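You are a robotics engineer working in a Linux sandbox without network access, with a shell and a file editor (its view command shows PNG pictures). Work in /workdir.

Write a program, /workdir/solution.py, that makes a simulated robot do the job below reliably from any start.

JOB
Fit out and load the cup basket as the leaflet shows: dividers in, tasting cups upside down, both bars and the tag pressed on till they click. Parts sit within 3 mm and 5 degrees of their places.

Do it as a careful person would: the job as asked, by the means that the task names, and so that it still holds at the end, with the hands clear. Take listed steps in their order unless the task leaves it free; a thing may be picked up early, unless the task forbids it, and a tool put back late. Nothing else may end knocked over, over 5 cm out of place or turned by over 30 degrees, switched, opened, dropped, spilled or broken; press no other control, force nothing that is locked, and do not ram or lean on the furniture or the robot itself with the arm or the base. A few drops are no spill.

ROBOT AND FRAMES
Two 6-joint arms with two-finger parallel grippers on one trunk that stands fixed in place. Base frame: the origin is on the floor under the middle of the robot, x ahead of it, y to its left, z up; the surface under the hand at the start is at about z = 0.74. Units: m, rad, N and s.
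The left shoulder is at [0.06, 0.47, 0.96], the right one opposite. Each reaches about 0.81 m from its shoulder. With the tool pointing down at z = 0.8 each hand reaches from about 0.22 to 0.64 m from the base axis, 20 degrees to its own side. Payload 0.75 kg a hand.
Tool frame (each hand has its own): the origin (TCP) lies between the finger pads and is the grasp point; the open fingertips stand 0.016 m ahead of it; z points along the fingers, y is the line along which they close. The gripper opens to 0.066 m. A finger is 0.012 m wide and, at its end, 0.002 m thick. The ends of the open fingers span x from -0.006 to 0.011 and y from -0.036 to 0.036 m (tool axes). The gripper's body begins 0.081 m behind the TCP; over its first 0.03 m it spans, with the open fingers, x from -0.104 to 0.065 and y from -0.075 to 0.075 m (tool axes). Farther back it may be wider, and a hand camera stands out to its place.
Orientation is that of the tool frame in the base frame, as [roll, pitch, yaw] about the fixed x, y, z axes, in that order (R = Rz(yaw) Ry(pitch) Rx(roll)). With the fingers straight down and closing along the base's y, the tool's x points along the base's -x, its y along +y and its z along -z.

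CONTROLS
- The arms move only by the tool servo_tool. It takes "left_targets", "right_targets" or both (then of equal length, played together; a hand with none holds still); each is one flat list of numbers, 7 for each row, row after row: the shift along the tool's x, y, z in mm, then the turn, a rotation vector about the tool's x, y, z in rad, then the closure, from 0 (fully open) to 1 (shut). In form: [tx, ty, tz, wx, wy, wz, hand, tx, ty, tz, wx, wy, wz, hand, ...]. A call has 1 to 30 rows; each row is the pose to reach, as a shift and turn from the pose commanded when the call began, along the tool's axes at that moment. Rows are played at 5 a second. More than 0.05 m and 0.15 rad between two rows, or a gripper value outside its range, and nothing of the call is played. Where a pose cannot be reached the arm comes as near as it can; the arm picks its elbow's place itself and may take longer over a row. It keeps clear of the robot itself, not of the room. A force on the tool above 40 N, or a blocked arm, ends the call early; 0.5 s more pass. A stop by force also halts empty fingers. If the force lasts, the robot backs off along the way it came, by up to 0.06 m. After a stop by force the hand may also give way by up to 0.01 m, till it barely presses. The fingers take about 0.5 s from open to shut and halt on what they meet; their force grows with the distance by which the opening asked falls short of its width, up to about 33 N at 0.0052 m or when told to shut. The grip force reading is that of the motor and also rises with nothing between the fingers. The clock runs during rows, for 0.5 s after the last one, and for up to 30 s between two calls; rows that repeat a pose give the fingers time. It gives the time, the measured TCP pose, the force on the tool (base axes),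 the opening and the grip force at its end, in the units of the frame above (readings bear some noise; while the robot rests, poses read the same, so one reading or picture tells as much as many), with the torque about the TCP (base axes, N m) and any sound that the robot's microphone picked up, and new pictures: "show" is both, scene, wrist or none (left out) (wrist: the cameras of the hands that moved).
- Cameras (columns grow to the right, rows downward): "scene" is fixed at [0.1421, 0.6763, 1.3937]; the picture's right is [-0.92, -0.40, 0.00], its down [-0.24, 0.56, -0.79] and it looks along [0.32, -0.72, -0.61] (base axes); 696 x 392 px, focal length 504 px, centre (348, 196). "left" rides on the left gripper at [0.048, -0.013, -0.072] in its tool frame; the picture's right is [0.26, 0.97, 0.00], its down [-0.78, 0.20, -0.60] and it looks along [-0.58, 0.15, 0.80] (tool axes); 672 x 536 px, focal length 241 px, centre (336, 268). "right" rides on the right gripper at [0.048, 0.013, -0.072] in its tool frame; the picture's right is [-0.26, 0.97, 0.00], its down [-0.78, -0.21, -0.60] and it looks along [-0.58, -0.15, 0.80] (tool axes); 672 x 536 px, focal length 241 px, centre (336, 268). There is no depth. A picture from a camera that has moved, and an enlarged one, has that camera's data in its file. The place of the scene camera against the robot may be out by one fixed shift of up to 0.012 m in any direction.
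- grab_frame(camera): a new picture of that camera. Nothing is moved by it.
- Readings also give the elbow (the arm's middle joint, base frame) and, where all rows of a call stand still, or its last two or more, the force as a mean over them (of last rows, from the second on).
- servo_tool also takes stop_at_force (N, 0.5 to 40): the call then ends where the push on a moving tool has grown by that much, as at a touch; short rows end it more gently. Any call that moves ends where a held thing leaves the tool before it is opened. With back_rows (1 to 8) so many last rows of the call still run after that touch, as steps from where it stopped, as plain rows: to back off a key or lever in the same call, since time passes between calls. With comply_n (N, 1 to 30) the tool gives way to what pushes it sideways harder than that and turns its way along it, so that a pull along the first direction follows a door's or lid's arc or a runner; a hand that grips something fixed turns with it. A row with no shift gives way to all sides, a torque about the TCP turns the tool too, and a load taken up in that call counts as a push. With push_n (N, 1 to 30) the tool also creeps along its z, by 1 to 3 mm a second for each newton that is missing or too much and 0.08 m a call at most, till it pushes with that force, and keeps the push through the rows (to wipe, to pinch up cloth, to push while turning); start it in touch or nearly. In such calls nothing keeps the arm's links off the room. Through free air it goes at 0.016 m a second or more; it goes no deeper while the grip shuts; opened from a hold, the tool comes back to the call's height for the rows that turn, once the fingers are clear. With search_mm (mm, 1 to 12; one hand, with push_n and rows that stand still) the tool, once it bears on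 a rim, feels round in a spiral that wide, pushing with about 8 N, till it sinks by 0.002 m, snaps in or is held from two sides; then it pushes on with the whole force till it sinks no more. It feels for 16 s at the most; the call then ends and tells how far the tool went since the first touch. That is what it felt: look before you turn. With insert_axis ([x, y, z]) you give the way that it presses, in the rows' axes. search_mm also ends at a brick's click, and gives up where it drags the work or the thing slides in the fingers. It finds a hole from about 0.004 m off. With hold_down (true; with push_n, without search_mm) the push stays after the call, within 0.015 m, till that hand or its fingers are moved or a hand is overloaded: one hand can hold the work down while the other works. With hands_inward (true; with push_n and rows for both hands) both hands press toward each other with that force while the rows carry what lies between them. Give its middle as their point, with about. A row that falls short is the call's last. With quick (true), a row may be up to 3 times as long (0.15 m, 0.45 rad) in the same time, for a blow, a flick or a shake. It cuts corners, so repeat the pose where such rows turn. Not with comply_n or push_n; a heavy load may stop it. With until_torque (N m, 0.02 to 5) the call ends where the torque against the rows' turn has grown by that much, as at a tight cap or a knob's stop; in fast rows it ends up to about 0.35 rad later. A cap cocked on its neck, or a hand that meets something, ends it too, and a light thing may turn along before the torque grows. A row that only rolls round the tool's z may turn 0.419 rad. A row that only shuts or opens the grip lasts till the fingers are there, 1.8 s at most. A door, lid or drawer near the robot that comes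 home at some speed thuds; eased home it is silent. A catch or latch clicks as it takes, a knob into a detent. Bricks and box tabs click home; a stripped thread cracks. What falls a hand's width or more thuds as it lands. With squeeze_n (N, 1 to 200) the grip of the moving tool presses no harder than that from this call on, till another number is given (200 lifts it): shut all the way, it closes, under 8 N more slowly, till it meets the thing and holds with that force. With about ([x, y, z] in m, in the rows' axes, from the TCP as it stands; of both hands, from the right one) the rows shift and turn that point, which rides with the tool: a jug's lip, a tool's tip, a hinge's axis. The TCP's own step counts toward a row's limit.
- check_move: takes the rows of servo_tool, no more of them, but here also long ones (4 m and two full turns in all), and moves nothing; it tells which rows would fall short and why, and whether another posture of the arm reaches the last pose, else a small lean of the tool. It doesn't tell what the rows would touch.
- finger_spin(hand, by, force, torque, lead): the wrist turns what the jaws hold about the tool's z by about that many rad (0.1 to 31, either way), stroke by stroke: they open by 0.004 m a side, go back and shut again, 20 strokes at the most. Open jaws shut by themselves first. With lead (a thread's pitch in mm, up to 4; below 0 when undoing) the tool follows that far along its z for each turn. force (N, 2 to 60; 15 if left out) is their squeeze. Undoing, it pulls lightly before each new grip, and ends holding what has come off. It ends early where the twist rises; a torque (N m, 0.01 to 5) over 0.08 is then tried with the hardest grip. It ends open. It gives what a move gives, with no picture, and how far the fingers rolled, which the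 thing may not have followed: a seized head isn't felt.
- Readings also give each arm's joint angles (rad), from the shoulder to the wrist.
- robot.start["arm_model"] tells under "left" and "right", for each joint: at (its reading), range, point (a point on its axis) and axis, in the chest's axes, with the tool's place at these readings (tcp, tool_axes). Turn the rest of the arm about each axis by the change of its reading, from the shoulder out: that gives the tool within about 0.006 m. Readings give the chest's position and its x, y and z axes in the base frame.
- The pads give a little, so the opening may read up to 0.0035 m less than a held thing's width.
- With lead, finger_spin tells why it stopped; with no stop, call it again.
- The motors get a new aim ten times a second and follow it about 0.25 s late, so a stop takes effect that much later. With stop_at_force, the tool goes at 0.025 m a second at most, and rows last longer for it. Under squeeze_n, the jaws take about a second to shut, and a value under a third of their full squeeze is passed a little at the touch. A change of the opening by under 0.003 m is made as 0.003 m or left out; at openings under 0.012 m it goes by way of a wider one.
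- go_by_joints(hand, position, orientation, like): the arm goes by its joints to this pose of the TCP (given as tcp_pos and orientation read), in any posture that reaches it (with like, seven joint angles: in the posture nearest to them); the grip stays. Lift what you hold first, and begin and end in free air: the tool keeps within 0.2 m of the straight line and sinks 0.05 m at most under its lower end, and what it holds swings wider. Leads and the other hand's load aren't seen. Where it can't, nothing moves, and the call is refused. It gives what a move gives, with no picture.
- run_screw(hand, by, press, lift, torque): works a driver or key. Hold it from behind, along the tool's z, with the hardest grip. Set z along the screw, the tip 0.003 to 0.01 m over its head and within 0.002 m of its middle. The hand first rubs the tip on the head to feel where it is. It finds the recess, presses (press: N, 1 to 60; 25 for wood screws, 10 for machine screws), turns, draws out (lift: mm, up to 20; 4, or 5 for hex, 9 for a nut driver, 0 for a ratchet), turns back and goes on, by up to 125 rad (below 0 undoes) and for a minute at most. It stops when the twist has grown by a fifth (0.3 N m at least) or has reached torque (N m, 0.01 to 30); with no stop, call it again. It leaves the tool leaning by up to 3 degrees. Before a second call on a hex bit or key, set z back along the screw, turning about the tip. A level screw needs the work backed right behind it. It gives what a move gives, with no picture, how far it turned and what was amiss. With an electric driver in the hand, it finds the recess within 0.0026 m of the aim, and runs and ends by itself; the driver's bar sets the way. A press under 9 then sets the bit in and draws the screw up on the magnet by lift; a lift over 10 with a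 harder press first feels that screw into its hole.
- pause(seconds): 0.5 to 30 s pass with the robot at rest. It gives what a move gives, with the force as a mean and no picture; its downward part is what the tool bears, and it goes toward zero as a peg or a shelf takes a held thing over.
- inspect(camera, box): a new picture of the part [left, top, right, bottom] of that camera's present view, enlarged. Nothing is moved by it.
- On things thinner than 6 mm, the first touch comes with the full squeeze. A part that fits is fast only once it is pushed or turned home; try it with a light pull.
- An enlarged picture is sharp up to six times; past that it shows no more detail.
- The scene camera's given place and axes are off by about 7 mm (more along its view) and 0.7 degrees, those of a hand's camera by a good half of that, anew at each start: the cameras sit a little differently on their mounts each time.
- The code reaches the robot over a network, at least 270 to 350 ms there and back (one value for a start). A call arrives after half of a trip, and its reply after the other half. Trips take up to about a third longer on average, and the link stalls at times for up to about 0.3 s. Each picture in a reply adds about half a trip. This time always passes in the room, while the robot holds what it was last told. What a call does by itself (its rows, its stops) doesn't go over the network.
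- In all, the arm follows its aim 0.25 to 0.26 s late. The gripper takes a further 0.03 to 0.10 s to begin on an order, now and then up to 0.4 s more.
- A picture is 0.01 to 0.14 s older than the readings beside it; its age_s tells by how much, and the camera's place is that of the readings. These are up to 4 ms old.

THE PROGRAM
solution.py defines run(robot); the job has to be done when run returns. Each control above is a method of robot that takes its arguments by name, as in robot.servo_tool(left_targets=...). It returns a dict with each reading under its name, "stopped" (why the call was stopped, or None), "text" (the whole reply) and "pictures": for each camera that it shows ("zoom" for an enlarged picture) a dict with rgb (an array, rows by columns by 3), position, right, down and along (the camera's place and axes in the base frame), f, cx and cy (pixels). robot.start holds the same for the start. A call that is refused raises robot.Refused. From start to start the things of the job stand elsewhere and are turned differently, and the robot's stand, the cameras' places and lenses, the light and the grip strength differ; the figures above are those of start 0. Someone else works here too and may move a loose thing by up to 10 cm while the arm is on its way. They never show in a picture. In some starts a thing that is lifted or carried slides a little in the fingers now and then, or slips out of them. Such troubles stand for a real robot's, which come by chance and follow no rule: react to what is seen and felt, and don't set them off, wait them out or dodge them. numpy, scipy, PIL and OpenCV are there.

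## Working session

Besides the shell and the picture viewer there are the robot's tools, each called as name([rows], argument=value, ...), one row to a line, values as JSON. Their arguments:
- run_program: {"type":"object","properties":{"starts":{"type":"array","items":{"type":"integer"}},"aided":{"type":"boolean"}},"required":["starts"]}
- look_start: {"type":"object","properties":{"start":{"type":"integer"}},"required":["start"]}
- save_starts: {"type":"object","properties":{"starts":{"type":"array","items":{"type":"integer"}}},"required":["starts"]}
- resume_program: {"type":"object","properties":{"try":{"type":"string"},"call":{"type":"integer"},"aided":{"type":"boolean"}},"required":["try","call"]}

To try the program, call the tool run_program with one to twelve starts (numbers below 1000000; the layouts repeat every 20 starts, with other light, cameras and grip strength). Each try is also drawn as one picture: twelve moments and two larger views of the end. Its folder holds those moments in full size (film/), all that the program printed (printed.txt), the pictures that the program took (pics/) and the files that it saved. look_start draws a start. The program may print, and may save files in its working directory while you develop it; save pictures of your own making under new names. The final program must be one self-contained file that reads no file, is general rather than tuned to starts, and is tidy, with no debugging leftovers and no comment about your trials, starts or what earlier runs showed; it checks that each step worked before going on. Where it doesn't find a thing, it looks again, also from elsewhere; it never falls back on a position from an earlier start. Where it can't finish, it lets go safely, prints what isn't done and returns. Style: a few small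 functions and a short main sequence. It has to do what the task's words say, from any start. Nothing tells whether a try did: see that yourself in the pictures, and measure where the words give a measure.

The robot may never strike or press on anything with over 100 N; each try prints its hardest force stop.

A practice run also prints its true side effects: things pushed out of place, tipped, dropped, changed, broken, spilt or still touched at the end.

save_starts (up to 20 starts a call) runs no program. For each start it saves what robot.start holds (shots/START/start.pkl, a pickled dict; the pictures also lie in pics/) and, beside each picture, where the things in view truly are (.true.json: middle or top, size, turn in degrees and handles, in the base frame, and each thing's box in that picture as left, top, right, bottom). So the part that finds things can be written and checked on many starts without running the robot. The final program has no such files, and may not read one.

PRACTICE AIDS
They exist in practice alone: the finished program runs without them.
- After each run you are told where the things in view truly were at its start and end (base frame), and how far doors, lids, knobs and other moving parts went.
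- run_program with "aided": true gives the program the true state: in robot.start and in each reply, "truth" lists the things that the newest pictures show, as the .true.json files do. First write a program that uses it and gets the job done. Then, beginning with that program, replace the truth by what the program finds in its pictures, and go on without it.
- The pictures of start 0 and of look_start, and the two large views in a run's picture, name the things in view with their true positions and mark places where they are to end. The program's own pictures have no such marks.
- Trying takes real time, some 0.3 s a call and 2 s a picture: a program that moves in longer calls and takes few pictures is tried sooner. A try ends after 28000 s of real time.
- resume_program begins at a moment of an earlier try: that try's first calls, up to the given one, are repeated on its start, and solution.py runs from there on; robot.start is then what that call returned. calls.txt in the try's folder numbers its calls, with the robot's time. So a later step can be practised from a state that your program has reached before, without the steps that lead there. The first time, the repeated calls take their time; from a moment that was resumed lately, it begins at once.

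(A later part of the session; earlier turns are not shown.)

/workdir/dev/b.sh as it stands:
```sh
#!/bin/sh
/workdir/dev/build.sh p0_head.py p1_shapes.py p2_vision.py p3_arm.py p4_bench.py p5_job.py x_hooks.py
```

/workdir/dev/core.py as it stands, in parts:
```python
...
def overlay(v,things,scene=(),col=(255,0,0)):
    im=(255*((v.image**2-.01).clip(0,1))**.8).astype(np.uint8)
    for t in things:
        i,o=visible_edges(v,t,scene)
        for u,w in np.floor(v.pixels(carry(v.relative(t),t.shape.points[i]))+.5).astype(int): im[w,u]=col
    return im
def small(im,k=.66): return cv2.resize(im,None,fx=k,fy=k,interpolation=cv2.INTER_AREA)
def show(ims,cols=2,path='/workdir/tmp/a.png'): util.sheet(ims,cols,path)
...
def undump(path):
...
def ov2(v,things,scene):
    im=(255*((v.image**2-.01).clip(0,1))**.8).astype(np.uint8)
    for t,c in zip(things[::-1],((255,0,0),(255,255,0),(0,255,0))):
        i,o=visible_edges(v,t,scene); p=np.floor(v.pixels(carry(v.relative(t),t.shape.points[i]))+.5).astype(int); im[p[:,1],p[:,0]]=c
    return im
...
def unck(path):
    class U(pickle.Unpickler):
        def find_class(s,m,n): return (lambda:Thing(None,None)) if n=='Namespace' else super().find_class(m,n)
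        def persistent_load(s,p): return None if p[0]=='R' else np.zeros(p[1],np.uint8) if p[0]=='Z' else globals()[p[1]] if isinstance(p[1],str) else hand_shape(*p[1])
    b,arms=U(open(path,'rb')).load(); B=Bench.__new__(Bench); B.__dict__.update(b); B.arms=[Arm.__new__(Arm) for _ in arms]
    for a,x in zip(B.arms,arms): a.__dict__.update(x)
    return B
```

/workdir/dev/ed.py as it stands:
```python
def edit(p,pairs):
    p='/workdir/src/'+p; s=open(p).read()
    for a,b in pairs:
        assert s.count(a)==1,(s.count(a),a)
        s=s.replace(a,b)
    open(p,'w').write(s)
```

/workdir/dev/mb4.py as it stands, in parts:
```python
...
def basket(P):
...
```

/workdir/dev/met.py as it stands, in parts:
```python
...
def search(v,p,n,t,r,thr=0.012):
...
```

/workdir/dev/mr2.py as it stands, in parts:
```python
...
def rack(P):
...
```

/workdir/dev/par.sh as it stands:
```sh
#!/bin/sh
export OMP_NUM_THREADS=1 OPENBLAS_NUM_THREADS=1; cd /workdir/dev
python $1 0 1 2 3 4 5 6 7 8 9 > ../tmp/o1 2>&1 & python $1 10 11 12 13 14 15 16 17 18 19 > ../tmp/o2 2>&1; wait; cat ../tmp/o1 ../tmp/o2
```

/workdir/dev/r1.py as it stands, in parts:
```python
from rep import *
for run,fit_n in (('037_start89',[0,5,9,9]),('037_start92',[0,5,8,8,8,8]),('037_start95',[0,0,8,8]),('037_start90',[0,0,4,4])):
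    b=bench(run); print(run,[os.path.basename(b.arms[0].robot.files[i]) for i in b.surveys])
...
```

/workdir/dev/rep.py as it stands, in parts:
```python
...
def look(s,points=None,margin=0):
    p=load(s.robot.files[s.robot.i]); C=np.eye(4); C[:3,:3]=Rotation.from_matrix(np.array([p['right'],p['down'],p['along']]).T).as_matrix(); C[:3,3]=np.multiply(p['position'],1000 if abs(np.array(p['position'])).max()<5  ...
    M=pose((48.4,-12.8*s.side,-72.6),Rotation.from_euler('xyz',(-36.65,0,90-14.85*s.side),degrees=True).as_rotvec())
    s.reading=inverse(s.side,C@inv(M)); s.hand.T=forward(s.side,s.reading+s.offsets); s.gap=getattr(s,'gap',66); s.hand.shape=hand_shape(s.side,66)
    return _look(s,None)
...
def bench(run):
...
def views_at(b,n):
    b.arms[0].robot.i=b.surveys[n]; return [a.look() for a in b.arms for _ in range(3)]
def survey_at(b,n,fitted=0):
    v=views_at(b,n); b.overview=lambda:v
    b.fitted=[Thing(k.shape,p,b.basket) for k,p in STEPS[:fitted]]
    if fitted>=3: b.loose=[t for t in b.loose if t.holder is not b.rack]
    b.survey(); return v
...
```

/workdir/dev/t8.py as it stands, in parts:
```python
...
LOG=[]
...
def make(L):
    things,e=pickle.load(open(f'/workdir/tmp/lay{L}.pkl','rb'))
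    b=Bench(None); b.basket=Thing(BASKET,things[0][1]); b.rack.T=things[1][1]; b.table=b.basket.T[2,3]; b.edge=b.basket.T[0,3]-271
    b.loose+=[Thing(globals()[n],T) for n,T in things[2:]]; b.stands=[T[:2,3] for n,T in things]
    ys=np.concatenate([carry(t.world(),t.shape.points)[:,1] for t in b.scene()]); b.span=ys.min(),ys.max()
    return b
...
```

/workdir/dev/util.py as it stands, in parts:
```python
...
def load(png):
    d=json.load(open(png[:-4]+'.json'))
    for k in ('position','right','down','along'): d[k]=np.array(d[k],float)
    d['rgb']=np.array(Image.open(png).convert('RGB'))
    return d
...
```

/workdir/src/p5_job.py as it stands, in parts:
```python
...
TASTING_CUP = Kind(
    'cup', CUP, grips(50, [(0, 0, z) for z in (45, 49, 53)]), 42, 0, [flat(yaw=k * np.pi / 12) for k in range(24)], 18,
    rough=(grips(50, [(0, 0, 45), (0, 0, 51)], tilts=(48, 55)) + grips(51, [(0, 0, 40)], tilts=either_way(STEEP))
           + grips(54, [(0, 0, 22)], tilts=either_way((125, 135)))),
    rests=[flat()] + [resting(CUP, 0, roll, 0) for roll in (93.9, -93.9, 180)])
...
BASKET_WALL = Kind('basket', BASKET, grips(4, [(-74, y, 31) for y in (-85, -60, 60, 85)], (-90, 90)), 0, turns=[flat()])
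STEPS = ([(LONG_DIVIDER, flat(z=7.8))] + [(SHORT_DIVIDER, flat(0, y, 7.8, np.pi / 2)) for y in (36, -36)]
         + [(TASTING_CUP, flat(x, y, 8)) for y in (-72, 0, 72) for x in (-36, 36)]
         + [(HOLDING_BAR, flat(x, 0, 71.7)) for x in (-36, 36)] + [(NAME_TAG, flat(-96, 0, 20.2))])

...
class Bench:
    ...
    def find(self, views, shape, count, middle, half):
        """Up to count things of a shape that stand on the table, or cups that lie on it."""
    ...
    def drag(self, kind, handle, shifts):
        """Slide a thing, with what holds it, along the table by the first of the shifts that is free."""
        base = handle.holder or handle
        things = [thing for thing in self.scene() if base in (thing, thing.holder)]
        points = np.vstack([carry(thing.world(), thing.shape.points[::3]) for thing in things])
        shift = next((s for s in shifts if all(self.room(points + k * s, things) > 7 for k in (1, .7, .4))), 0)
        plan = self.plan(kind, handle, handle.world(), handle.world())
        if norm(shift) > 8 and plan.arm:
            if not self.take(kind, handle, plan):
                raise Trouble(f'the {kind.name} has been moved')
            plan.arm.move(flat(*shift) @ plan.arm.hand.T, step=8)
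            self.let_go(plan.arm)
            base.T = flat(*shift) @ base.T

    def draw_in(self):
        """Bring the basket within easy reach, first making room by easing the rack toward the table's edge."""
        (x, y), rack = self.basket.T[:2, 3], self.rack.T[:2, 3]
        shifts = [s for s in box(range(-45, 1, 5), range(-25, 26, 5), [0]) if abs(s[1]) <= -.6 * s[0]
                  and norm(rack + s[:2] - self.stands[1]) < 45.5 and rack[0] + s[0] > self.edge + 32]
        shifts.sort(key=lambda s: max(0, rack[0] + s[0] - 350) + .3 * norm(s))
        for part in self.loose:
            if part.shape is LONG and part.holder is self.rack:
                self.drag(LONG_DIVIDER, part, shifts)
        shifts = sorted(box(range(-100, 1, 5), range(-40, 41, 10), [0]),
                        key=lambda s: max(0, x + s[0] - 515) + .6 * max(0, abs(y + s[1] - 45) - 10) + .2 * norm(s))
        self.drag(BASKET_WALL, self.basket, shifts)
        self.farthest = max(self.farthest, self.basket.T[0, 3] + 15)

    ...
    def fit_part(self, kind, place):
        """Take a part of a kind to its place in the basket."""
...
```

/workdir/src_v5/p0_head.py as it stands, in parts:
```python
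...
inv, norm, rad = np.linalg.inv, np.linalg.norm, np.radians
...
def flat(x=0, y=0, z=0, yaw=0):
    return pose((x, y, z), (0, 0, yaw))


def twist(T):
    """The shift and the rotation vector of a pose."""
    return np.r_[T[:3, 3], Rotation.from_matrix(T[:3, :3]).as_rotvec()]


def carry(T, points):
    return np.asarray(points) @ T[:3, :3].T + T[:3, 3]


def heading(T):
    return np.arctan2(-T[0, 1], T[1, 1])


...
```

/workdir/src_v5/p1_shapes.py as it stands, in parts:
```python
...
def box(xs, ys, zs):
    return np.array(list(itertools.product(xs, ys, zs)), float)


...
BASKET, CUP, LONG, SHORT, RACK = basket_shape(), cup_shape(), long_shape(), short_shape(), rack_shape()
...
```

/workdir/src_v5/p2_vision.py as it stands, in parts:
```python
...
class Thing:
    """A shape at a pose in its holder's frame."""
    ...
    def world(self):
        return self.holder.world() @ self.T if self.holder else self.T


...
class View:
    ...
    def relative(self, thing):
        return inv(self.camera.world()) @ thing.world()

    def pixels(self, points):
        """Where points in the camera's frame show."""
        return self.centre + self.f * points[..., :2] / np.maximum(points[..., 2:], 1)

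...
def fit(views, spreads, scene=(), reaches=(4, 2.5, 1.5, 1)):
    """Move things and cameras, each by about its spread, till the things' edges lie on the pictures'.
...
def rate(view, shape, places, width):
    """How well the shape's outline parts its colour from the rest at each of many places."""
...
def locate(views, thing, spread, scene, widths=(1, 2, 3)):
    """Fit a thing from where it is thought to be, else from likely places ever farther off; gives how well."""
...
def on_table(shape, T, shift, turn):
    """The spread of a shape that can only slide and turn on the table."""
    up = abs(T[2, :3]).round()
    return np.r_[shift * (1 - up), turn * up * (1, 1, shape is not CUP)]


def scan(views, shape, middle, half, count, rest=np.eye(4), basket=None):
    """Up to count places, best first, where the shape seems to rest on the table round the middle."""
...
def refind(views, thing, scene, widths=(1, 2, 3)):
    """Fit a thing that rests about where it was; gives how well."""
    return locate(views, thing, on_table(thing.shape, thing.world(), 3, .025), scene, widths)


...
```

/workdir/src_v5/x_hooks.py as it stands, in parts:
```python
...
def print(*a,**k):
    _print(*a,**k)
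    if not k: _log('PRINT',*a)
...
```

```bash
cd /workdir/dev; cat > t14.py <<'E'
from t8 import *
import os
for L in map(int,sys.argv[1:]):
  res=[]
  for o in([(36,-72),(-36,-72),(-36,0),(36,0),(36,72),(-36,72)],[(36,-72),(-36,-72),(-36,0),(36,0),(-36,72),(36,72)]):
    STEPS[3:9]=[(TASTING_CUP,flat(x,y,8)) for x,y in o]
    b=make(L); LOG.clear()
    if b.basket.T[0,3]>535: b.draw_in()
    b.basket.T=flat(x=float(os.environ.get('LAG',0)))@b.basket.T
    try:
        for i,(kind,place) in enumerate(STEPS):
            if i==3: LOG.clear()
            b.fit_part(kind,place)
    except Trouble as e: LOG.append('XXXX'+str(len(b.fitted)))
    res.append(' '.join(l for l in LOG if l[0] in 'cX'))
  print(L,b.basket.T[:2,3].round(),' || '.join(res),flush=True)
E
LAG=18 ./par.sh t14.py
```

```text
0 [532.  44.] cR42:8 cR16:4 cR32:4 cL32:4 cL27:5 cL10:2 || cR42:8 cR16:4 cR32:4 cL32:4 cL10:2 cL16:5
1 [540.  75.] cR42:12 cR32:6 cL32:3 cL27:3 cL16:4 cL10:2 || cR42:12 cR32:6 cL32:3 cL27:3 cL10:1 cL16:4
2 [539.  50.] cR42:9 cR27:5 cL32:3 cL32:4 cL27:5 cL10:2 || cR42:9 cR27:5 cL32:3 cL32:4 cL10:2 cL16:5
3 [533. 170.] cL37:5 cL16:1 cL10:1 cL10:2 cL10:1 cL10:1 || cL37:5 cL16:1 cL10:1 cL10:2 cL10:1 cL10:1
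4 [535.  18.] cR37:7 cR16:3 cR32:3 cL32:6 cL27:6 cL10:3 || cR37:7 cR16:3 cR32:3 cL32:6 cL10:2 cL27:6
5 [529.  21.] cR37:7 cR16:3 cR27:3 cL32:5 cL27:5 cL10:2 || cR37:7 cR16:3 cR27:3 cL32:5 cL10:2 cL27:5
6 [566.  34.] cR42:11 cR27:5 cL27:3 cL37:7 cL37:8 cL16:3 || cR42:11 cR27:5 cL27:3 cL37:7 cL16:3 cL32:8
7 [532. -30.] cR27:5 cR10:1 cR22:2 cL42:10 cL37:8 cL16:3 || cR27:5 cR10:1 cR22:2 cL42:10 cL16:3 cL37:8
8 [540.  30.] cR42:8 cR16:4 cR32:4 cL32:5 cL27:6 cL10:2 || cR42:8 cR16:4 cR32:4 cL32:5 cL10:3 cL27:6
9 [532.  66.] cR42:9 cR27:5 cL32:4 cL27:3 cL16:4 cL10:1 || cR42:9 cR27:5 cL32:4 cL27:3 cL10:2 cL16:4
10 [579.  36.] XXXX3 || XXXX3
11 [531.  35.] cR37:7 cR16:3 cR32:4 cL32:5 cL27:5 cL10:2 || cR37:7 cR16:3 cR32:4 cL32:5 cL10:2 cL27:5
12 [529.  18.] cR37:7 cR16:3 cR27:3 cL32:5 cL27:5 cL10:2 || cR37:7 cR16:3 cR27:3 cL32:5 cL10:2 cL27:6
13 [532.  52.] cR42:8 cR22:4 cR37:4 cL27:4 cL16:4 cL10:2 || cR42:8 cR22:4 cR37:4 cL27:4 cL10:2 cL16:4
14 [540.  23.] cR37:8 cR16:3 cR32:4 cL32:6 cL27:6 cL10:3 || cR37:8 cR16:3 cR32:4 cL32:6 cL10:3 cL27:6
15 [558.  54.] cR42:12 cR42:8 cR37:6 cL32:5 cL27:6 cL10:2 || cR42:12 cR42:8 cR37:6 cL32:5 cL10:2 cL32:6
16 [529. 120.] cR27:2 cL32:4 cL32:3 cL10:1 cL22:3 cL10:2 cL10:1 || cR27:2 cL32:4 cL32:3 cL10:1 cL22:3 cL10:2 cL10:2
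17 [533.  36.] cR37:8 cR16:4 cL32:3 cL32:5 cL27:5 cL10:2 || cR37:8 cR16:4 cL32:3 cL32:5 cL10:2 cL27:5
18 [534.  49.] cR42:8 cR22:4 cL27:2 cL32:4 cL16:5 cL10:2 || cR42:8 cR22:4 cL27:2 cL32:4 cL10:2 cL16:5
19 [537.  22.] cR37:8 cR16:3 cR32:3 cL32:6 cL27:6 cL10:2 || cR37:8 cR16:3 cR32:3 cL32:6 cL10:2 cL27:6
```

```bash
cd /workdir/dev; python - <<'E'
from ed import edit
edit('p5_job.py',[('''         + [(TASTING_CUP, flat(x, y, 8)) for y in (-72, 0, 72) for x in (-36, 36)]
''','''         + [(TASTING_CUP, flat(side * x, y, 8)) for side, y in ((1, -72), (-1, 0), (1, 72)) for x in (36, -36)]
''')])
E
cat > t15.py <<'E'
from t8 import *
for X in map(int,sys.argv[1:]):
  for Y in (5,15,25,35,45):
    b=make(10); b.draw_in(); LOG.clear(); b.basket.T=flat(X,Y,b.table,rad(1.5))
    try:
        for i,(kind,place) in enumerate(STEPS): b.fit_part(kind,place)
    except Trouble as e: LOG.append('XXXX'+str(len(b.fitted)))
    print(X,Y,' '.join(LOG),flush=True)
E
export OMP_NUM_THREADS=1 OPENBLAS_NUM_THREADS=1; python t15.py 560 570 > ../tmp/o1 & python t15.py 580 590 > ../tmp/o2; wait; cat ../tmp/o1 ../tmp/o2
```

```text
560 5 lL27/-69:9 sL32/-34:4 sR32/-34:4 cR42:9 cR16:4 cR32:4 cL42:9 cL37:8 cL16:3 bR16/-86:8 bL16:1 bL42/-93:14 tL27:4
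560 15 lL27/-69:8 sL32/-24:4 sR37/-35:5 cR42:9 cR27:5 cR32:4 cL42:8 cL37:7 cL16:3 bR16/-86:10 bL10:0 bL37/-91:13 tL22:3
560 25 lL22/-68:8 sL27/-33:3 sR37/-35:6 cR42:10 cR27:5 cR37:4 cL37:7 cL37:7 cL16:3 bR16/-86:11 bL10:0 bL37/-91:13 tL22:3
560 35 lL22/-68:7 sL27/-23:3 sR37/-35:7 cR42:11 cR27:5 cR37:5 cL37:7 cL32:7 cL16:3 bR10:0 bR42/-43:7 bL10:0 bL42/-43:11 tL16:2
560 45 lL22/-68:6 sL22/-32:3 sL37/-35:7 cR42:12 cR32:5 cR37:6 cL37:6 cL32:6 cL10:3 bR10:0 bR42/-43:8 bL10:0 bL42/-43:10 tL16:2
570 5 lL27/-69:11 sL32/-34:5 sR37/-35:5 cR42:10 cR27:5 cR32:4 cL42:10 cL42:8 cL16:4 bR16/-86:10 bL16:1 bL42/-93:16 tL27:5
570 15 lL27/-69:10 sL32/-34:4 sR37/-35:6 cR42:11 cR27:5 cR37:4 cL42:9 cL42:8 cL16:3 bR16/-86:11 bL10:0 bL37/-91:15 tL27:4
570 25 lL27/-69:9 sL32/-24:4 sR37/-35:7 cR42:12 cR32:5 cR37:5 cL42:8 cL37:8 cL16:3 bR10:0 bR42/-43:8 bL10:0 bL37/-91:14 tL22:3
570 35 lL27/-69:8 sL27/-33:3 sR37/-35:8 cR42:13 cR32:5 cR37:6 cL42:7 cL37:7 cL16:3 bR10:0 bR42/-43:9 bL10:0 bL37/-91:14 tL22:3
570 45 lL22/-68:7 sL27/-23:3 sL37/-35:8 XXXX3
580 5 XXXX0
580 15 lL27/-69:12 sL32/-34:5 sR37/-35:6 cR42:13 cR32:5 cR37:5 cL42:10 cL42:9 cL16:4 bR10:0 bR42/-43:8 XXXX10
580 25 lL27/-69:11 sL32/-34:4 sR37/-35:7 XXXX3
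580 35 lL27/-69:10 sL32/-24:4 sR42/-37:9 XXXX3
580 45 lL27/-69:9 sL27/-33:3 sL42/-37:9 XXXX3
590 5 XXXX0
590 15 XXXX0
590 25 XXXX0
590 35 lL27/-69:12 sL32/-34:4 sR42/-37:10 XXXX3
590 45 lL27/-69:11 sL32/-24:4 sL42/-37:10 XXXX3
```

```bash
cd /workdir; for r in 035_start70 036_start82 036_start78; do grep -E "^\[(3[0-9]|[4-7][0-9])\] (take|survey)" runs/$r/trace.txt | cut -c1-130; awk '$1>=44 && $1<=64' runs/$r/log.txt | grep -A2 squeeze | cut -c1-170; done
```

```text
[37] survey B [616.6  26.  740.5] edge 346 RACK[445  54] CUP[569 238] CUP[ 552 -148] CUP[432 233] CUP[ 420 -152] CUP[653 224] CUP[
[44] take long divider [444.4  53.6] left up [0. 0. 1.] tilt 10 g 1 w 4 cost 0.6 gap 2.9
[58] take basket [616.5  25.8] left up [0. 0. 1.] tilt 32 g 64 w 4 cost 5.0 gap 3.6
[75] survey B [567.3  41.1 740.5] edge 346 RACK[403  54] CUP[432 232] CUP[ 420 -153] CUP[569 238] CUP[ 552 -148] CUP[ 682 -179] CU
44 servo_tool left [('squeeze_n', 200)] rows 5 tcp [444.3  46.1 787.5] F [-2.7, 1.1, 0.5] gap 0.0029 29.7 stopped None 
45 servo_tool left [] rows 9 tcp [401.3  48.7 787.7] F [0.7, -0.2, 0.1] gap 0.0029 29.9 stopped None 
46 servo_tool left [] rows 5 tcp [401.4  48.4 787.9] F [0.4, 0.9, -0.6] gap 0.0119 0.1 stopped None 
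--
58 servo_tool left [('squeeze_n', 200)] rows 5 tcp [545.2  80.8 798.6] F [-0.2, -0.9, 3.4] gap 0.0036 29.7 stopped None 
59 servo_tool left [] rows 10 tcp [495.1  96.4 798.5] F [0.7, 1.0, 0.2] gap 0.0036 29.8 stopped None 
60 servo_tool left [] rows 5 tcp [493.3  94.4 798.6] F [-0.9, 1.4, 0.2] gap 0.0127 0.0 stopped None 
[37] survey B [566.3  70.2 741.5] edge 295 RACK[370  89] CUP[ 495 -122] CUP[520 261] CUP[390 282] CUP[ 397 -107] CUP[ 594 -126] CU
[44] take long divider [370.4  88.3] left up [0. 0. 1.] tilt 10 g 1 w 4 cost 0.5 gap 3.1
[54] take basket [566.   69.7] left up [0. 0. 1.] tilt 10 g 59 w 4 cost 2.7 gap 3.7
[71] survey B [528.9  58.1 741.5] edge 295 RACK[354  86] CUP[ 398 -109] CUP[390 281] CUP[520 260] CUP[ 496 -124] CUP[ 594 -129] CU
[78] take long divider [354.4  87.9] left up [0. 0. 1.] tilt 16 g -66 w 4 cost 3.2 gap 3.1
44 servo_tool left [('squeeze_n', 200)] rows 5 tcp [370.8  87.9 782.6] F [0.1, -0.9, -0.1] gap 0.0031 32.6 stopped None 
45 servo_tool left [] rows 6 tcp [355.   87.3 783.7] F [2.0, -3.3, 0.0] gap 0.0031 33.0 stopped None 
46 servo_tool left [] rows 5 tcp [354.6  87.6 783.4] F [1.4, -0.8, 0.2] gap 0.0119 0.0 stopped None 
--
54 servo_tool left [('squeeze_n', 200)] rows 5 tcp [491.5 130.7 782.5] F [1.8, -0.9, 0.1] gap 0.0037 32.9 stopped None 
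55 servo_tool left [] rows 10 tcp [452.8 116.7 782.3] F [-0.2, 2.0, 0.5] gap 0.0037 32.8 stopped None 
56 servo_tool left [] rows 5 tcp [448.5 113.6 782.8] F [-2.1, 2.3, -0.9] gap 0.0129 0.7 stopped None 
[37] survey B [565.9  68.5 740.3] edge 293 RACK[388  79] CUP[ 449 -114] CUP[512 244] CUP[435 243] CUP[627 274] CUP[ 361 -103] CUP[
[44] take long divider [387.6  78.3] left up [0. 0. 1.] tilt 10 g 1 w 4 cost 0.7 gap 3.1
[57] take basket [565.   68.4] left up [0. 0. 1.] tilt 10 g 59 w 4 cost 2.7 gap 3.7
[74] survey B [525.4  57.5 740.3] edge 293 RACK[352  79] CUP[ 450 -115] CUP[ 361 -105] CUP[435 244] CUP[512 244] CUP[627 274] CUP[
44 servo_tool left [('squeeze_n', 200)] rows 5 tcp [389.7  83.2 787. ] F [0.4, -0.2, -0.4] gap 0.0031 33.5 stopped None 
45 servo_tool left [] rows 9 tcp [352.6  84.3 787.9] F [0.6, 1.2, 0.1] gap 0.0031 32.6 stopped None 
46 servo_tool left [] rows 5 tcp [352.3  84.3 788. ] F [-0.9, 1.8, 0.5] gap 0.0121 0.0 stopped None 
--
57 servo_tool left [('squeeze_n', 200)] rows 5 tcp [494.4 133.2 791. ] F [-2.9, 1.3, 0.6] gap 0.0037 33.3 stopped None 
58 servo_tool left [] rows 10 tcp [451.9 119.5 790.6] F [2.1, -0.2, 1.0] gap 0.0037 33.1 stopped None 
59 servo_tool left [] rows 5 tcp [447.8 114.9 790.6] F [3.5, -1.4, -1.2] gap 0.0128 0.3 stopped None 
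```

```bash
cd /workdir/dev; python - <<'E'
from ed import edit
edit('p5_job.py',[('''things) > 7 for k in''','''things) > 3 for k in'''),
('''        shifts = sorted(box(range(-100, 1, 5), range(-40, 41, 10), [0]),
                        key=lambda s: max(0, x + s[0] - 515) + .6 * max(0, abs(y + s[1] - 45) - 10) + .2 * norm(s))
        self.drag(BASKET_WALL, self.basket, shifts)
''','''        shifts = box(range(-130, 1, 2), range(-60, 61, 10), [0])
        far = np.maximum(x + shifts[:, 0] - 515, 0)
        aside = np.maximum(abs(y + shifts[:, 1] - 50 + .5 * far) - 10, 0)
        self.drag(BASKET_WALL, self.basket, shifts[np.argsort(far + .6 * aside + .2 * norm(shifts, axis=1))])
''')])
E
cat > r4.py <<'E'
from rep import *
def ev(v,b,tag):
    x,y=b.basket.T[:2,3]; out=[]
    found=scan(v,RACK,(x-175,y,b.table),(130,170),3,basket=b.basket)
    for T in found:
        th=Thing(RACK,T); s=sum(rate(w,RACK,T[None],2.5)[0] for w in v); f=fit(v,{th:on_table(RACK,T,3,.02)},(),(4,3,2)); out.append(f'{th.T[:2,3].round()} s{100*s:.0f} f{100*f:.0f}')
    print(tag,*out,flush=True)
if sys.argv[1]=='a':
  for f in sorted(glob.glob(f'/workdir/runs/03[56]_*/s[0-9]*.pkl')):
    if 'start72' in f: continue
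    b=unck(f[:-8]+'sb'+f[-7:]); ev(undump(f),b,f[23:25]+' '+f[-7:-4]+' '+str(len(b.fitted)))
else:
  for r in range(88,100):
    b=bench(f'037_start{r}')
    for n in range(min(6,len(b.surveys))):
        v=views_at(b,n); b.basket.T=b.find(v,BASKET,1,b.basket.T[:2,3],(140,110))[0].T; ev(v,b,f'{r} {n}')
E
export OMP_NUM_THREADS=1 OPENBLAS_NUM_THREADS=1; timeout 570 python r4.py a > ../tmp/o1 2>&1 & timeout 570 python r4.py b > ../tmp/o2 2>&1; wait; cat ../tmp/o1 ../tmp/o2
```

```text
64 037 0 [342.  -7.] s121 f42 [412.  -3.] s63 f24 [ 487. -119.] s55 f28
64 163 4 [341.  -6.] s130 f45 [411.  -1.] s69 f25 [482. 146.] s39 f25
65 037 0 [310.  16.] s197 f47 [ 474. -121.] s50 f30 [391.   5.] s45 f29
65 187 5 [310.  16.] s240 f51 [392.   6.] s68 f22 [475. 150.] s39 f26
66 037 0 [396.  59.] s121 f41 [460.  47.] s76 f30 [330.  57.] s46 f21
66 071 0 [371.  52.] s151 f38 [441.  36.] s60 f27 [248. -55.] s72 f19
67 037 0 [340. -24.] s157 f53 [405. -43.] s61 f33 [ 474. -165.] s36 f25
67 161 4 [339. -24.] s224 f56 [409. -28.] s74 f25 [450. 134.] s22 f20
68 037 0 [379. -15.] s148 f43 [443.  -6.] s67 f32 [ 531. -115.] s50 f30
68 072 0 [352. -14.] s146 f45 [241.  49.] s79 f20 [241. 201.] s71 f17
69 037 0 [321. 106.] s168 f44 [393.  95.] s60 f30 [480. -75.] s48 f26
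69 139 3 [319. 106.] s180 f50 [393.  95.] s59 f22 [406.  31.] s48 f18
69 295 6 [319. 108.] s217 f45 [390.  95.] s61 f21 [405.  29.] s59 f19
69 397 7 [319. 106.] s174 f48 [390.  95.] s66 f24 [404.  31.] s57 f16
69 489 8 [319. 106.] s176 f50 [391.  95.] s69 f23 [405.  31.] s60 f17
70 037 0 [445.  54.] s151 f50 [379.  56.] s70 f19 [499.  40.] s70 f30
70 075 0 [403.  54.] s183 f44 [473.  68.] s77 f31 [283. -49.] s81 f23
71 037 0 [374.  -3.] s151 f46 [442.   9.] s70 f31 [540. 142.] s65 f30
71 071 0 [353.  -3.] s144 f43 [406.  11.] s84 f32 [ 247. -137.] s71 f26
73 037 0 [363.  78.] s193 f51 [426.  93.] s67 f25 [542. 196.] s36 f25
73 071 0 [351.  77.] s136 f43 [417.  66.] s60 f29 [ 253. -115.] s85 f19
73 279 7 [349.  78.] s219 f49 [415.  80.] s81 f24 [253. 214.] s76 f12
74 037 0 [325. -17.] s150 f50 [403.  -6.] s51 f30 [ 494. -125.] s56 f26
75 037 0 [413.  31.] s180 f48 [353.  22.] s61 f21 [573. 198.] s37 f21
75 071 0 [380.  29.] s119 f41 [295. 225.] s90 f15 [443.  32.] s76 f28
76 037 0 [319. 152.] s183 f52 [386. 140.] s68 f31 [256. 164.] s55 f28
76 174 4 [318. 152.] s242 f58 [320. 259.] s50 f29 [392. 136.] s55 f23
77 037 0 [358.  90.] s173 f49 [ 527. -123.] s38 f23 [300.  93.] s56 f29
77 071 0 [352.  90.] s145 f47 [241.  45.] s101 f19 [240. -21.] s94 f16
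77 355 9 [350.  90.] s263 f58 [416.  89.] s87 f24 [241.  72.] s106 f18
78 037 0 [388.  79.] s132 f47 [453.  57.] s55 f29 [521. -67.] s35 f21
78 074 0 [352.  79.] s113 f42 [418.  65.] s55 f28 [247. 224.] s72 f10
79 037 0 [324.  20.] s172 f42 [400.  11.] s44 f26 [ 486. -114.] s42 f26
80 037 0 [364.  60.] s179 f49 [450.  49.] s56 f30 [ 532. -109.] s44 f26
80 071 0 [352.  59.] s190 f49 [408.  68.] s87 f26 [ 250. -136.] s86 f21
81 037 0 [378.  99.] s232 f48 [448.  90.] s63 f32 [320.  89.] s67 f21
81 071 0 [353.  98.] s201 f56 [246. 107.] s111 f20 [422. 109.] s63 f28
81 265 6 [351.  98.] s255 f56 [419. 106.] s73 f24 [246.  95.] s98 f17
81 324 7 [351.  98.] s257 f66 [420. 107.] s82 f26 [232.  82.] s95 f27
82 037 0 [370.  89.] s166 f45 [439.  81.] s44 f24 [535. 193.] s43 f26
82 071 0 [354.  86.] s145 f43 [421.  92.] s66 f28 [ 247. -121.] s58 f23
82 352 8 [354.  87.] s200 f54 [422.  94.] s88 f24 [246. -96.] s85 f25
83 037 0 [308. 220.] s156 f52 [371. 207.] s55 f23 [475.  39.] s38 f27
83 301 9 [309. 221.] s194 f53 [396. 145.] s59 f24 [397. 200.] s50 f25
84 037 0 [343.  -6.] s154 f42 [407.  14.] s55 f30 [ 488. -108.] s70 f29
84 374 10 [342.  -6.] s192 f50 [409.  -4.] s91 f25 [410.  70.] s51 f17
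85 037 0 [311.  16.] s189 f50 [ 475. -119.] s38 f27 [474. 154.] s34 f23
85 210 5 [311.  16.] s184 f49 [390.   6.] s58 f21 [478. 151.] s42 f28
86 037 0 [397.  60.] s132 f46 [461.  48.] s82 f33 [406. 146.] s35 f22
86 071 0 [376.  44.] s158 f39 [449.  60.] s95 f33 [249.  54.] s75 f21
86 090 0 [375.  43.] s137 f36 [435.  45.] s134 f27 [248.  69.] s67 f17
86 114 0 [382.  43.] s133 f44 [450.  59.] s86 f27 [250.  29.] s67 f22
87 037 0 [341. -24.] s136 f46 [410. -27.] s75 f25 [ 476. -168.] s38 f24
87 207 5 [339. -24.] s214 f52 [409. -30.] s67 f25 [ 335. -125.] s46 f28
88 0 [379. -14.] s141 f40 [443.  -6.] s63 f34 [369. -70.] s53 f23
88 1 [353. -14.] s137 f48 [229.  57.] s81 f22 [230. 211.] s75 f25
89 0 [321. 107.] s139 f50 [395.  96.] s66 f28 [482. -74.] s41 f23
89 1 [321. 107.] s143 f54 [602. -36.] s44 f27 [593. 201.] s27 f13
89 2 [321. 107.] s153 f50 [428.  48.] s40 f22 [450. 113.] s41 f14
89 3 [447. 114.] s43 f16 [506. -75.] s32 f24 [328.  68.] s40 f1
89 4 [447. 113.] s46 f16 [443.  35.] s44 f15 [513. -52.] s34 f21
89 5 [445.  52.] s37 f16 [511. -57.] s34 f21 [511. 233.] s25 f21
90 0 [444.  54.] s130 f58 [507.  39.] s84 f32 [ 590. -115.] s48 f27
90 1 [403.  48.] s156 f52 [471.  64.] s58 f29 [295. 203.] s82 f17
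90 2 [434.  47.] s105 f36 [375.  49.] s73 f33 [404. 155.] s45 f31
90 3 [400.  48.] s184 f63 [465.  47.] s90 f26 [295. 200.] s77 f16
90 4 [400.  48.] s182 f62 [465.  47.] s89 f26 [295. 204.] s76 f19
90 5 [434.  47.] s99 f36 [371.  49.] s67 f37 [295.  80.] s73 f24
91 0 [373.  -3.] s139 f48 [441.   8.] s63 f28 [540. 143.] s52 f27
91 1 [351.  -3.] s116 f43 [249. 109.] s77 f20 [421.  13.] s58 f27
91 2 [350.  -3.] s153 f56 [248. 133.] s80 f16 [248.  67.] s78 f23
92 0 [342.  24.] s142 f46 [410.  15.] s58 f30 [334. 109.] s36 f26
92 1 [342.  24.] s216 f53 [407.  26.] s82 f27 [345. -39.] s63 f8
92 2 [342.  24.] s217 f57 [402.  27.] s78 f21 [345. -47.] s56 f10
92 3 [342.  24.] s203 f48 [402.  27.] s81 f23 [347. -45.] s56 f7
92 4 [342.  24.] s210 f52 [402.  26.] s82 f23 [345. -69.] s36 f19
92 5 [342.  23.] s206 f57 [402.  26.] s79 f22 [345. -39.] s62 f9
93 0 [363.  78.] s211 f52 [426.  93.] s73 f26 [360. 137.] s70 f26
93 1 [352.  77.] s156 f46 [ 253. -100.] s94 f15 [417.  66.] s54 f30
93 2 [349.  78.] s219 f62 [417.  81.] s81 f30 [253. -93.] s83 f20
94 0 [324. -16.] s183 f57 [392.  -5.] s54 f26 [256.   9.] s32 f27
94 1 [324. -16.] s237 f69 [400.  -5.] s55 f21 [332.  48.] s63 f3
95 0 [414.  30.] s182 f44 [574. 197.] s34 f22 [496.  25.] s33 f25
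95 1 [381.  29.] s114 f51 [297. 225.] s90 f13 [442.  34.] s88 f30
95 2 [380.  30.] s129 f52 [297. 242.] s82 f13 [ 279. -106.] s84 f29
95 3 [380.  29.] s137 f56 [296. 198.] s87 f12 [437.  35.] s84 f24
95 4 [380.  29.] s137 f53 [297. 229.] s89 f12 [437.  34.] s87 f25
95 5 [380.  30.] s133 f53 [297. 215.] s84 f14 [ 279. -102.] s86 f29
96 0 [320. 151.] s159 f48 [387. 139.] s76 f31 [480. -10.] s61 f27
96 1 [319. 152.] s225 f51 [390. 135.] s54 f20 [322. 258.] s41 f30
97 0 [358.  90.] s138 f49 [ 518. -121.] s34 f26 [530. 140.] s55 f24
97 1 [353.  89.] s125 f46 [418.  66.] s58 f28 [240.  52.] s82 f18
98 0 [388.  79.] s136 f48 [449.  62.] s64 f31 [521. -66.] s33 f22
98 1 [351.  80.] s120 f40 [246.  57.] s84 f20 [481. -88.] s46 f28
99 0 [324.  20.] s184 f42 [400.  11.] s44 f26 [267.   8.] s50 f24
```

```bash
cd /workdir/dev; cat > r5.py <<'E'
from rep import *
ims=[]
for run,n,R in(('037_start89',3,flat(321,107,0,rad(11))),('037_start90',2,flat(400,48,0,rad(-2)))):
    b=bench(run); v=views_at(b,n); T=flat(z=b.table)@R
    print([round(rate(w,RACK,T[None],2.5)[0],2) for w in v]); th=Thing(RACK,T); print(refind(v,th,(),()),th.T[:2,3])
    row=[];row2=[]
    for w in v:
        c=w.pixels(carry(w.relative(th),np.zeros((1,3))))[0].astype(int); cut=lambda im:cv2.resize(cv2.getRectSubPix(im,(240,200),tuple(map(float,c))),(200,167))
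        row.append(cut(overlay(w,[th]))); row2.append(cut(np.dstack([(255*w.colours['dark']).astype(np.uint8)]*3)))
    ims+=row+row2
show(ims,6)
E
python r5.py
```

```text
[np.float64(0.01), np.float64(0.17), np.float64(0.14), np.float64(0.15), np.float64(0.24), np.float64(0.41)]
0.44696415508412585 [320.71 106.98]
[np.float64(0.17), np.float64(0.24), np.float64(0.35), np.float64(0.24), np.float64(0.42), np.float64(0.43)]
0.5133570792520036 [400.04  47.93]
```

View /workdir/tmp/a.png

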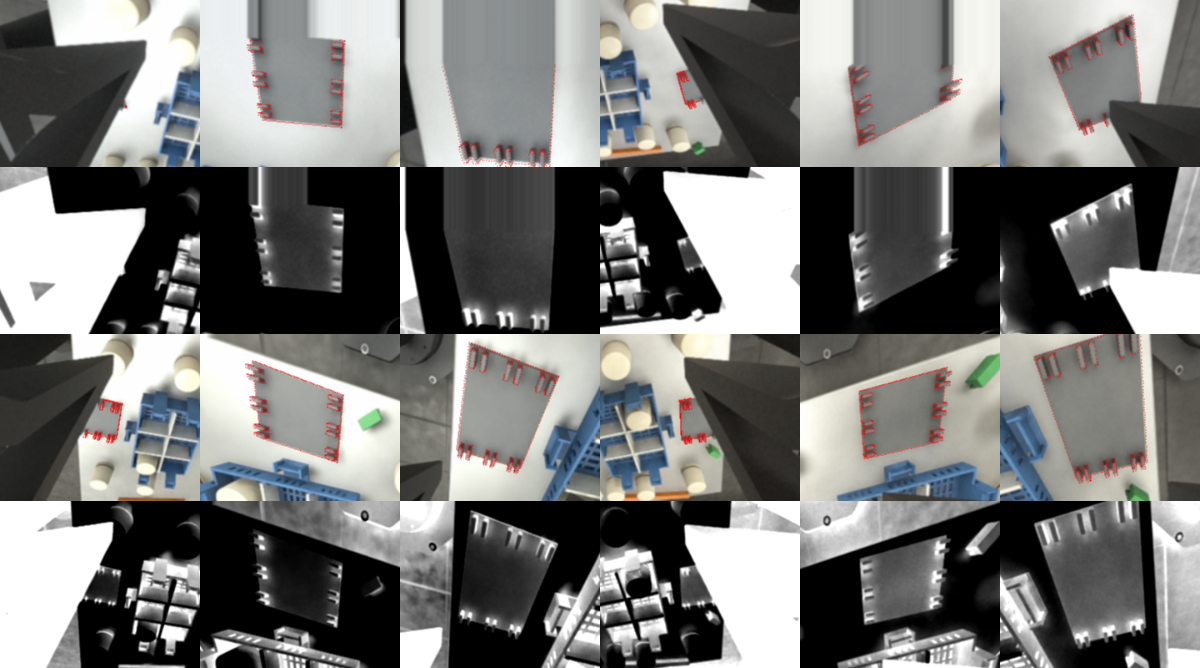

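```bash
cd /workdir; ls runs/037_start89/pics | grep png | sed -n 20,62p | tr '\n' ' '; python - <<'E'
import sys; sys.path.insert(0,'dev')
from core import *
fs=sorted(glob.glob('runs/037_start89/pics/*.png')); fs=[f for f in fs if 70<int(os.path.basename(f)[:3])<122][-12:]
print([os.path.basename(f) for f in fs])
show([small(load(f)['rgb'],.45) for f in fs],4)
E
```

```text
054_zoom.png 057_zoom.png 063_zoom.png 064_zoom.png 073_zoom.png 074_zoom.png 076_zoom.png 077_zoom.png 082_zoom.png 083_zoom.png 087_zoom.png 089_zoom.png 097_zoom.png 098_zoom.png 116_left.png 118_left.png 121_left.png 124_right.png 127_right.png 129_right.png 133_zoom.png 135_zoom.png 149_left.png 151_left.png 154_left.png 157_right.png 159_right.png 162_right.png 165_zoom.png 167_zoom.png 174_zoom.png 175_zoom.png 182_zoom.png 183_zoom.png 185_zoom.png 186_zoom.png 188_zoom.png 189_zoom.png 194_zoom.png 195_zoom.png 198_zoom.png 200_zoom.png 207_zoom.png ['074_zoom.png', '076_zoom.png', '077_zoom.png', '082_zoom.png', '083_zoom.png', '087_zoom.png', '089_zoom.png', '097_zoom.png', '098_zoom.png', '116_left.png', '118_left.png', '121_left.png']
```

View /workdir/tmp/a.png

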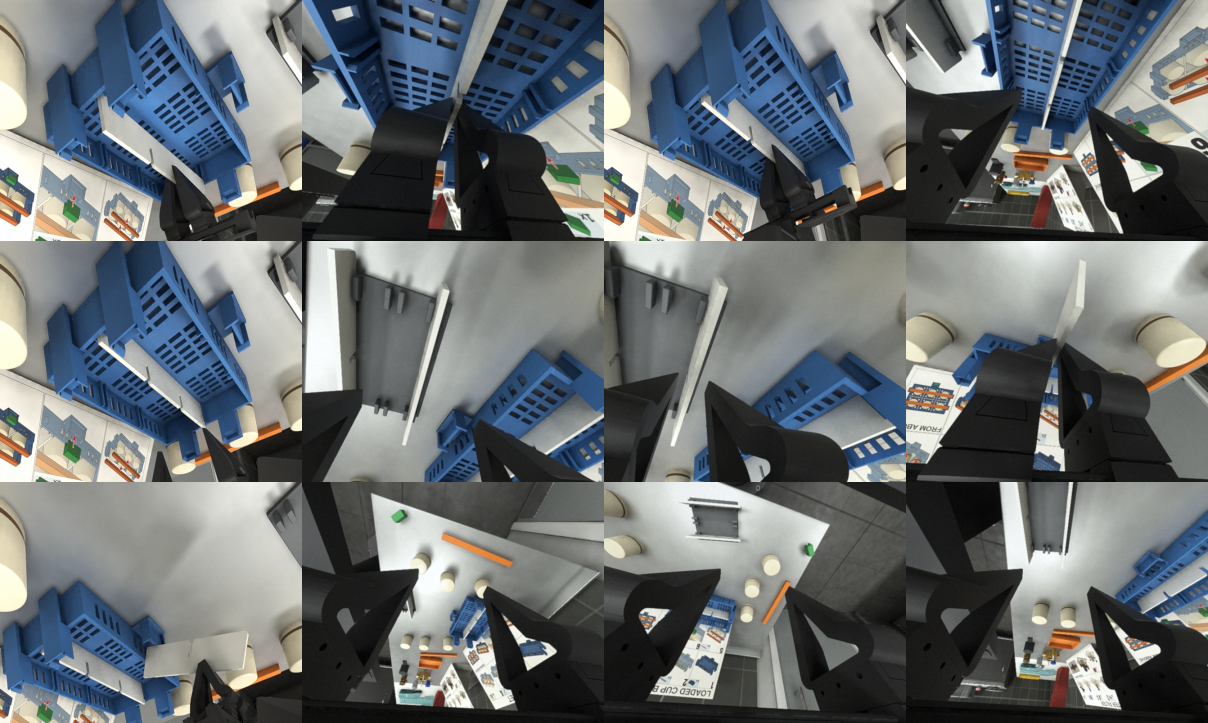

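```bash
cd /workdir/dev; awk '$1>=68 && $1<=100' ../runs/037_start89/calls.txt | awk '{printf "%s:%s:%s ",$1,$2,substr($4,1,4)}'; ls ../runs/037_start89/film; cat > r6.py <<'E'
from rep import *
b=bench('037_start89'); R=b.arms[0].robot; survey_at(b,0,0); B0=b.basket.T
ix=lambda n:[i for i,f in enumerate(R.files) if os.path.basename(f).startswith(n)][0]
L,Rt=b.arms
R.i=ix('089'); v=L.look(); print('hand at 089\n',L.hand.T); H=L.hand.T
R.i=ix('097'); L.gap=3; v=[L.look(),Rt.look()]; print('hand at 097\n',L.hand.T)
b.basket.T=flat(640,80,b.table,rad(-5)); print(refind(v,b.basket,(),(1,2,3)),b.basket.T[:3,3],np.degrees(heading(b.basket.T)))
part=Thing(SHORT,inv(flat(z=-24)@H)@b.rack.T@flat(34,0,5),L.hand); T0=part.T
print(locate(v,part,(3,1,3,.01,.01,.01)*np.array(1)+np.array([0,2,0,.08,0,0]),[b.basket]),twist(inv(T0)@part.T)*D,'\n',part.world(), b.table)
show([ov2(w,[b.basket,part],[b.basket,part]) for w in v],2)
E
python r6.py
```

```text
68:163.0:serv 69:163.3:insp 70:166.4:serv 71:168.4:serv 72:175.2:serv 73:177.0:serv 74:181.2:serv 75:181.5:insp 76:181.9:insp 77:185.3:serv 78:192.1:serv 79:196.3:serv 80:198.1:serv 81:200.3:serv 82:202.3:serv 83:205.1:serv 84:207.3:serv 85:212.1:serv 86:213.1:go_b 87:217.7:serv 88:218.7:go_b 89:223.0:serv 90:223.3:grab 91:228.3:serv 92:228.6:grab 93:233.7:serv 94:234.1:grab 95:238.6:serv 96:242.8:serv 97:243.1:grab 98:248.1:serv 99:248.4:grab 100:253.5:serv 00_0s.png
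01_46s.png
02_87s.png
03_156s.png
04_219s.png
05_310s.png
06_434s.png
07_595s.png
08_781s.png
09_967s.png
10_1133s.png
11_1300s.png
hand at 089
 [[ -0.19   0.98   0.03 351.01]
 [  0.97   0.19  -0.17 132.68]
 [ -0.17  -0.    -0.99 808.08]
 [  0.     0.     0.     1.  ]]
hand at 097
 [[ -0.99   0.03   0.17 485.63]
 [  0.03   1.    -0.01  93.5 ]
 [ -0.17  -0.    -0.99 845.63]
 [  0.     0.     0.     1.  ]]
0.4593558282208589 [639.35  79.82 741.8 ] -5.04327438758582
0.2052401746724891 [-1.38 -0.95  1.28 -0.77  1.15 -1.57] 
 [[  0.05  -1.    -0.01 505.7 ]
 [  1.     0.05   0.02  91.26]
 [ -0.02  -0.01   1.   809.55]
 [  0.     0.     0.     1.  ]] 741.8025290537719
```

View /workdir/tmp/a.png

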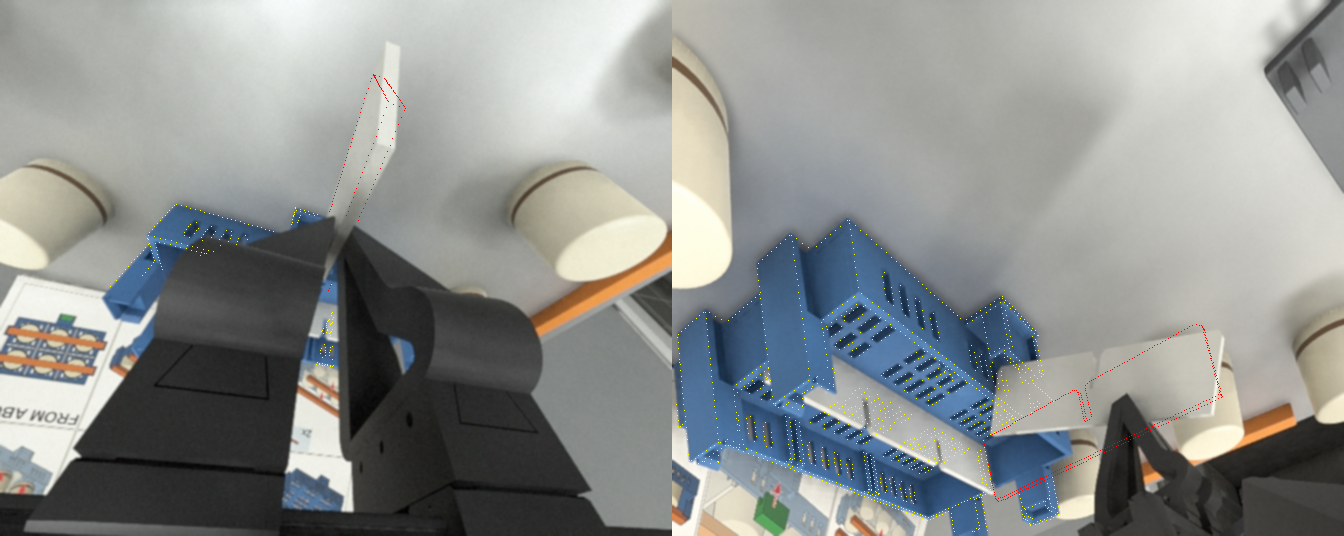

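```bash
cd /workdir; python - <<'E'
import glob,re,numpy as np,collections
R=collections.defaultdict(list)
for f in sorted(glob.glob('runs/0[23][5-9]_*/trace.txt')):
    if '/025' in f or '/026' in f: continue
    new=False
    for l in open(f):
        if '] take' in l: new=True; g=re.search(r' g (-?\d+)',l)
        if 'miss' in l and 'held' in l and new:
            new=False; v=np.array(re.search(r'miss \[(.*?)\]',l).group(1).split(),float); R[l.split()[-1]].append((f[5:16],l.split()[0],g and g.group(1),v))
np.set_printoptions(suppress=True,precision=1)
for k,v in R.items():
    A=np.array([x[3] for x in v]); tilt=np.hypot(A[:,3],A[:,4]); print(k,len(v),'tilt pct',np.percentile(tilt,[50,90,97,100]),'z',np.percentile(A[:,2],[0,3,50,97]))
    for i in np.argsort(-tilt)[:4]: print('   ',*v[i])
E
```

```text
0 227 tilt pct [0.4 1.  2.9 9.5] z [14.5 20.  54.7 59.9]
    028_start50 [442] -0 [-7.9  0.8 53.1  5.   8.1  0.5]
    027_start45 [393] -38 [ 2.6  8.2 25.   0.8 -8.3  1. ]
    028_start49 [356] 1 [-4.2  4.3 54.2  6.6  3.8 -0.2]
    027_start44 [375] -39 [-1.   0.9 19.8 -0.  -6.  -0.2]
1 21 tilt pct [0.9 3.5 5.3 5.9] z [-2.  -2.  25.1 31.6]
    029_start62 [673] -36 [-0.4 -5.4  9.   5.8  0.9  0.1]
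    029_start61 [531] -40 [ 3.9  2.6 22.5  4.9  0.1 -0.3]
    029_start62 [418] -41 [ 0.5  3.7 -2.  -0.5  3.5 -0.5]
    029_start62 [486] -40 [ 1.   1.4 -2.   0.6  1.9  0.4]
2 1 tilt pct [0.9 0.9 0.9 0.9] z [32.1 32.1 32.1 32.1]
    029_start63 [379] 0 [ 1.2  0.1 32.1 -0.2 -0.9  0.2]
LONG 24 tilt pct [0.2 0.6 2.  4.9] z [44.7 48.2 51.7 55.7]
    035_start66 [82] -66 [  1.2 -19.2  44.7   4.9  -0.3   0.3]
    035_start75 [84] -66 [ 0.5  1.8 49.8  0.5 -0.4  0.4]
    035_start65 [48] -66 [ 0.5  2.9 50.1  0.6  0.2  0.2]
    036_start86 [125] -65 [ 2.5  0.8 58.6 -0.3 -0.5  0. ]
SHORT 48 tilt pct [0.2 0.6 2.8 3.9] z [50.6 52.2 56.1 59.2]
    036_start83 [73] -19 [-2.6  1.3 53.4  0.2  3.9 -0. ]
    035_start69 [72] -19 [-3.6  1.1 52.   0.1  3.5  0.4]
    036_start81 [134] -32 [-0.5  0.3 55.1  0.1  1.8 -0.5]
    035_start73 [115] -19 [-0.2  1.  56.5  0.5 -0.5 -0.6]
CUP 141 tilt pct [0.4 0.9 1.1 4.6] z [49.5 51.4 54.9 59. ]
    035_start69 [408] 1 [-0.2 -1.8 60.   1.6 -4.3  0.2]
    035_start69 [440] 1 [-0.5  0.1 59.5 -0.5 -1.2 -0.3]
    035_start73 [290] 1 [ 1.2 -0.6 53.9  0.7 -1.  -0.2]
    036_start78 [248] -3 [ 0.1  0.2 50.7  1.  -0.6 -0.3]
BAR 46 tilt pct [0.5 3.3 4.6 5.5] z [11.  14.5 22.5 25.8]
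    036_start84 [331] -38 [-0.3  1.6 12.4 -5.5 -0.2  0. ]
    035_start66 [405] -41 [-0.8  0.3 18.3  4.7 -0.1 -0.1]
    035_start70 [430] -91 [-0.5  3.1 11.   4.4  0.4  0.3]
    036_start78 [336] -41 [-1.   8.2 22.6 -4.2 -0.4  0.1]
TAG 23 tilt pct [0.7 1.2 1.6 1.6] z [25.1 25.2 28.8 32.3]
    035_start73 [417] 0 [-3.4  1.5 28.8  0.3 -1.6  0.2]
    036_start79 [406] 0 [-2.1  2.1 27.   0.4 -1.5  0.4]
    035_start71 [391] 0 [-0.2  2.  29.2  0.4 -1.1  0.4]
    036_start85 [418] 0 [-1.2  0.4 25.2  0.2 -1.1  0.3]
```

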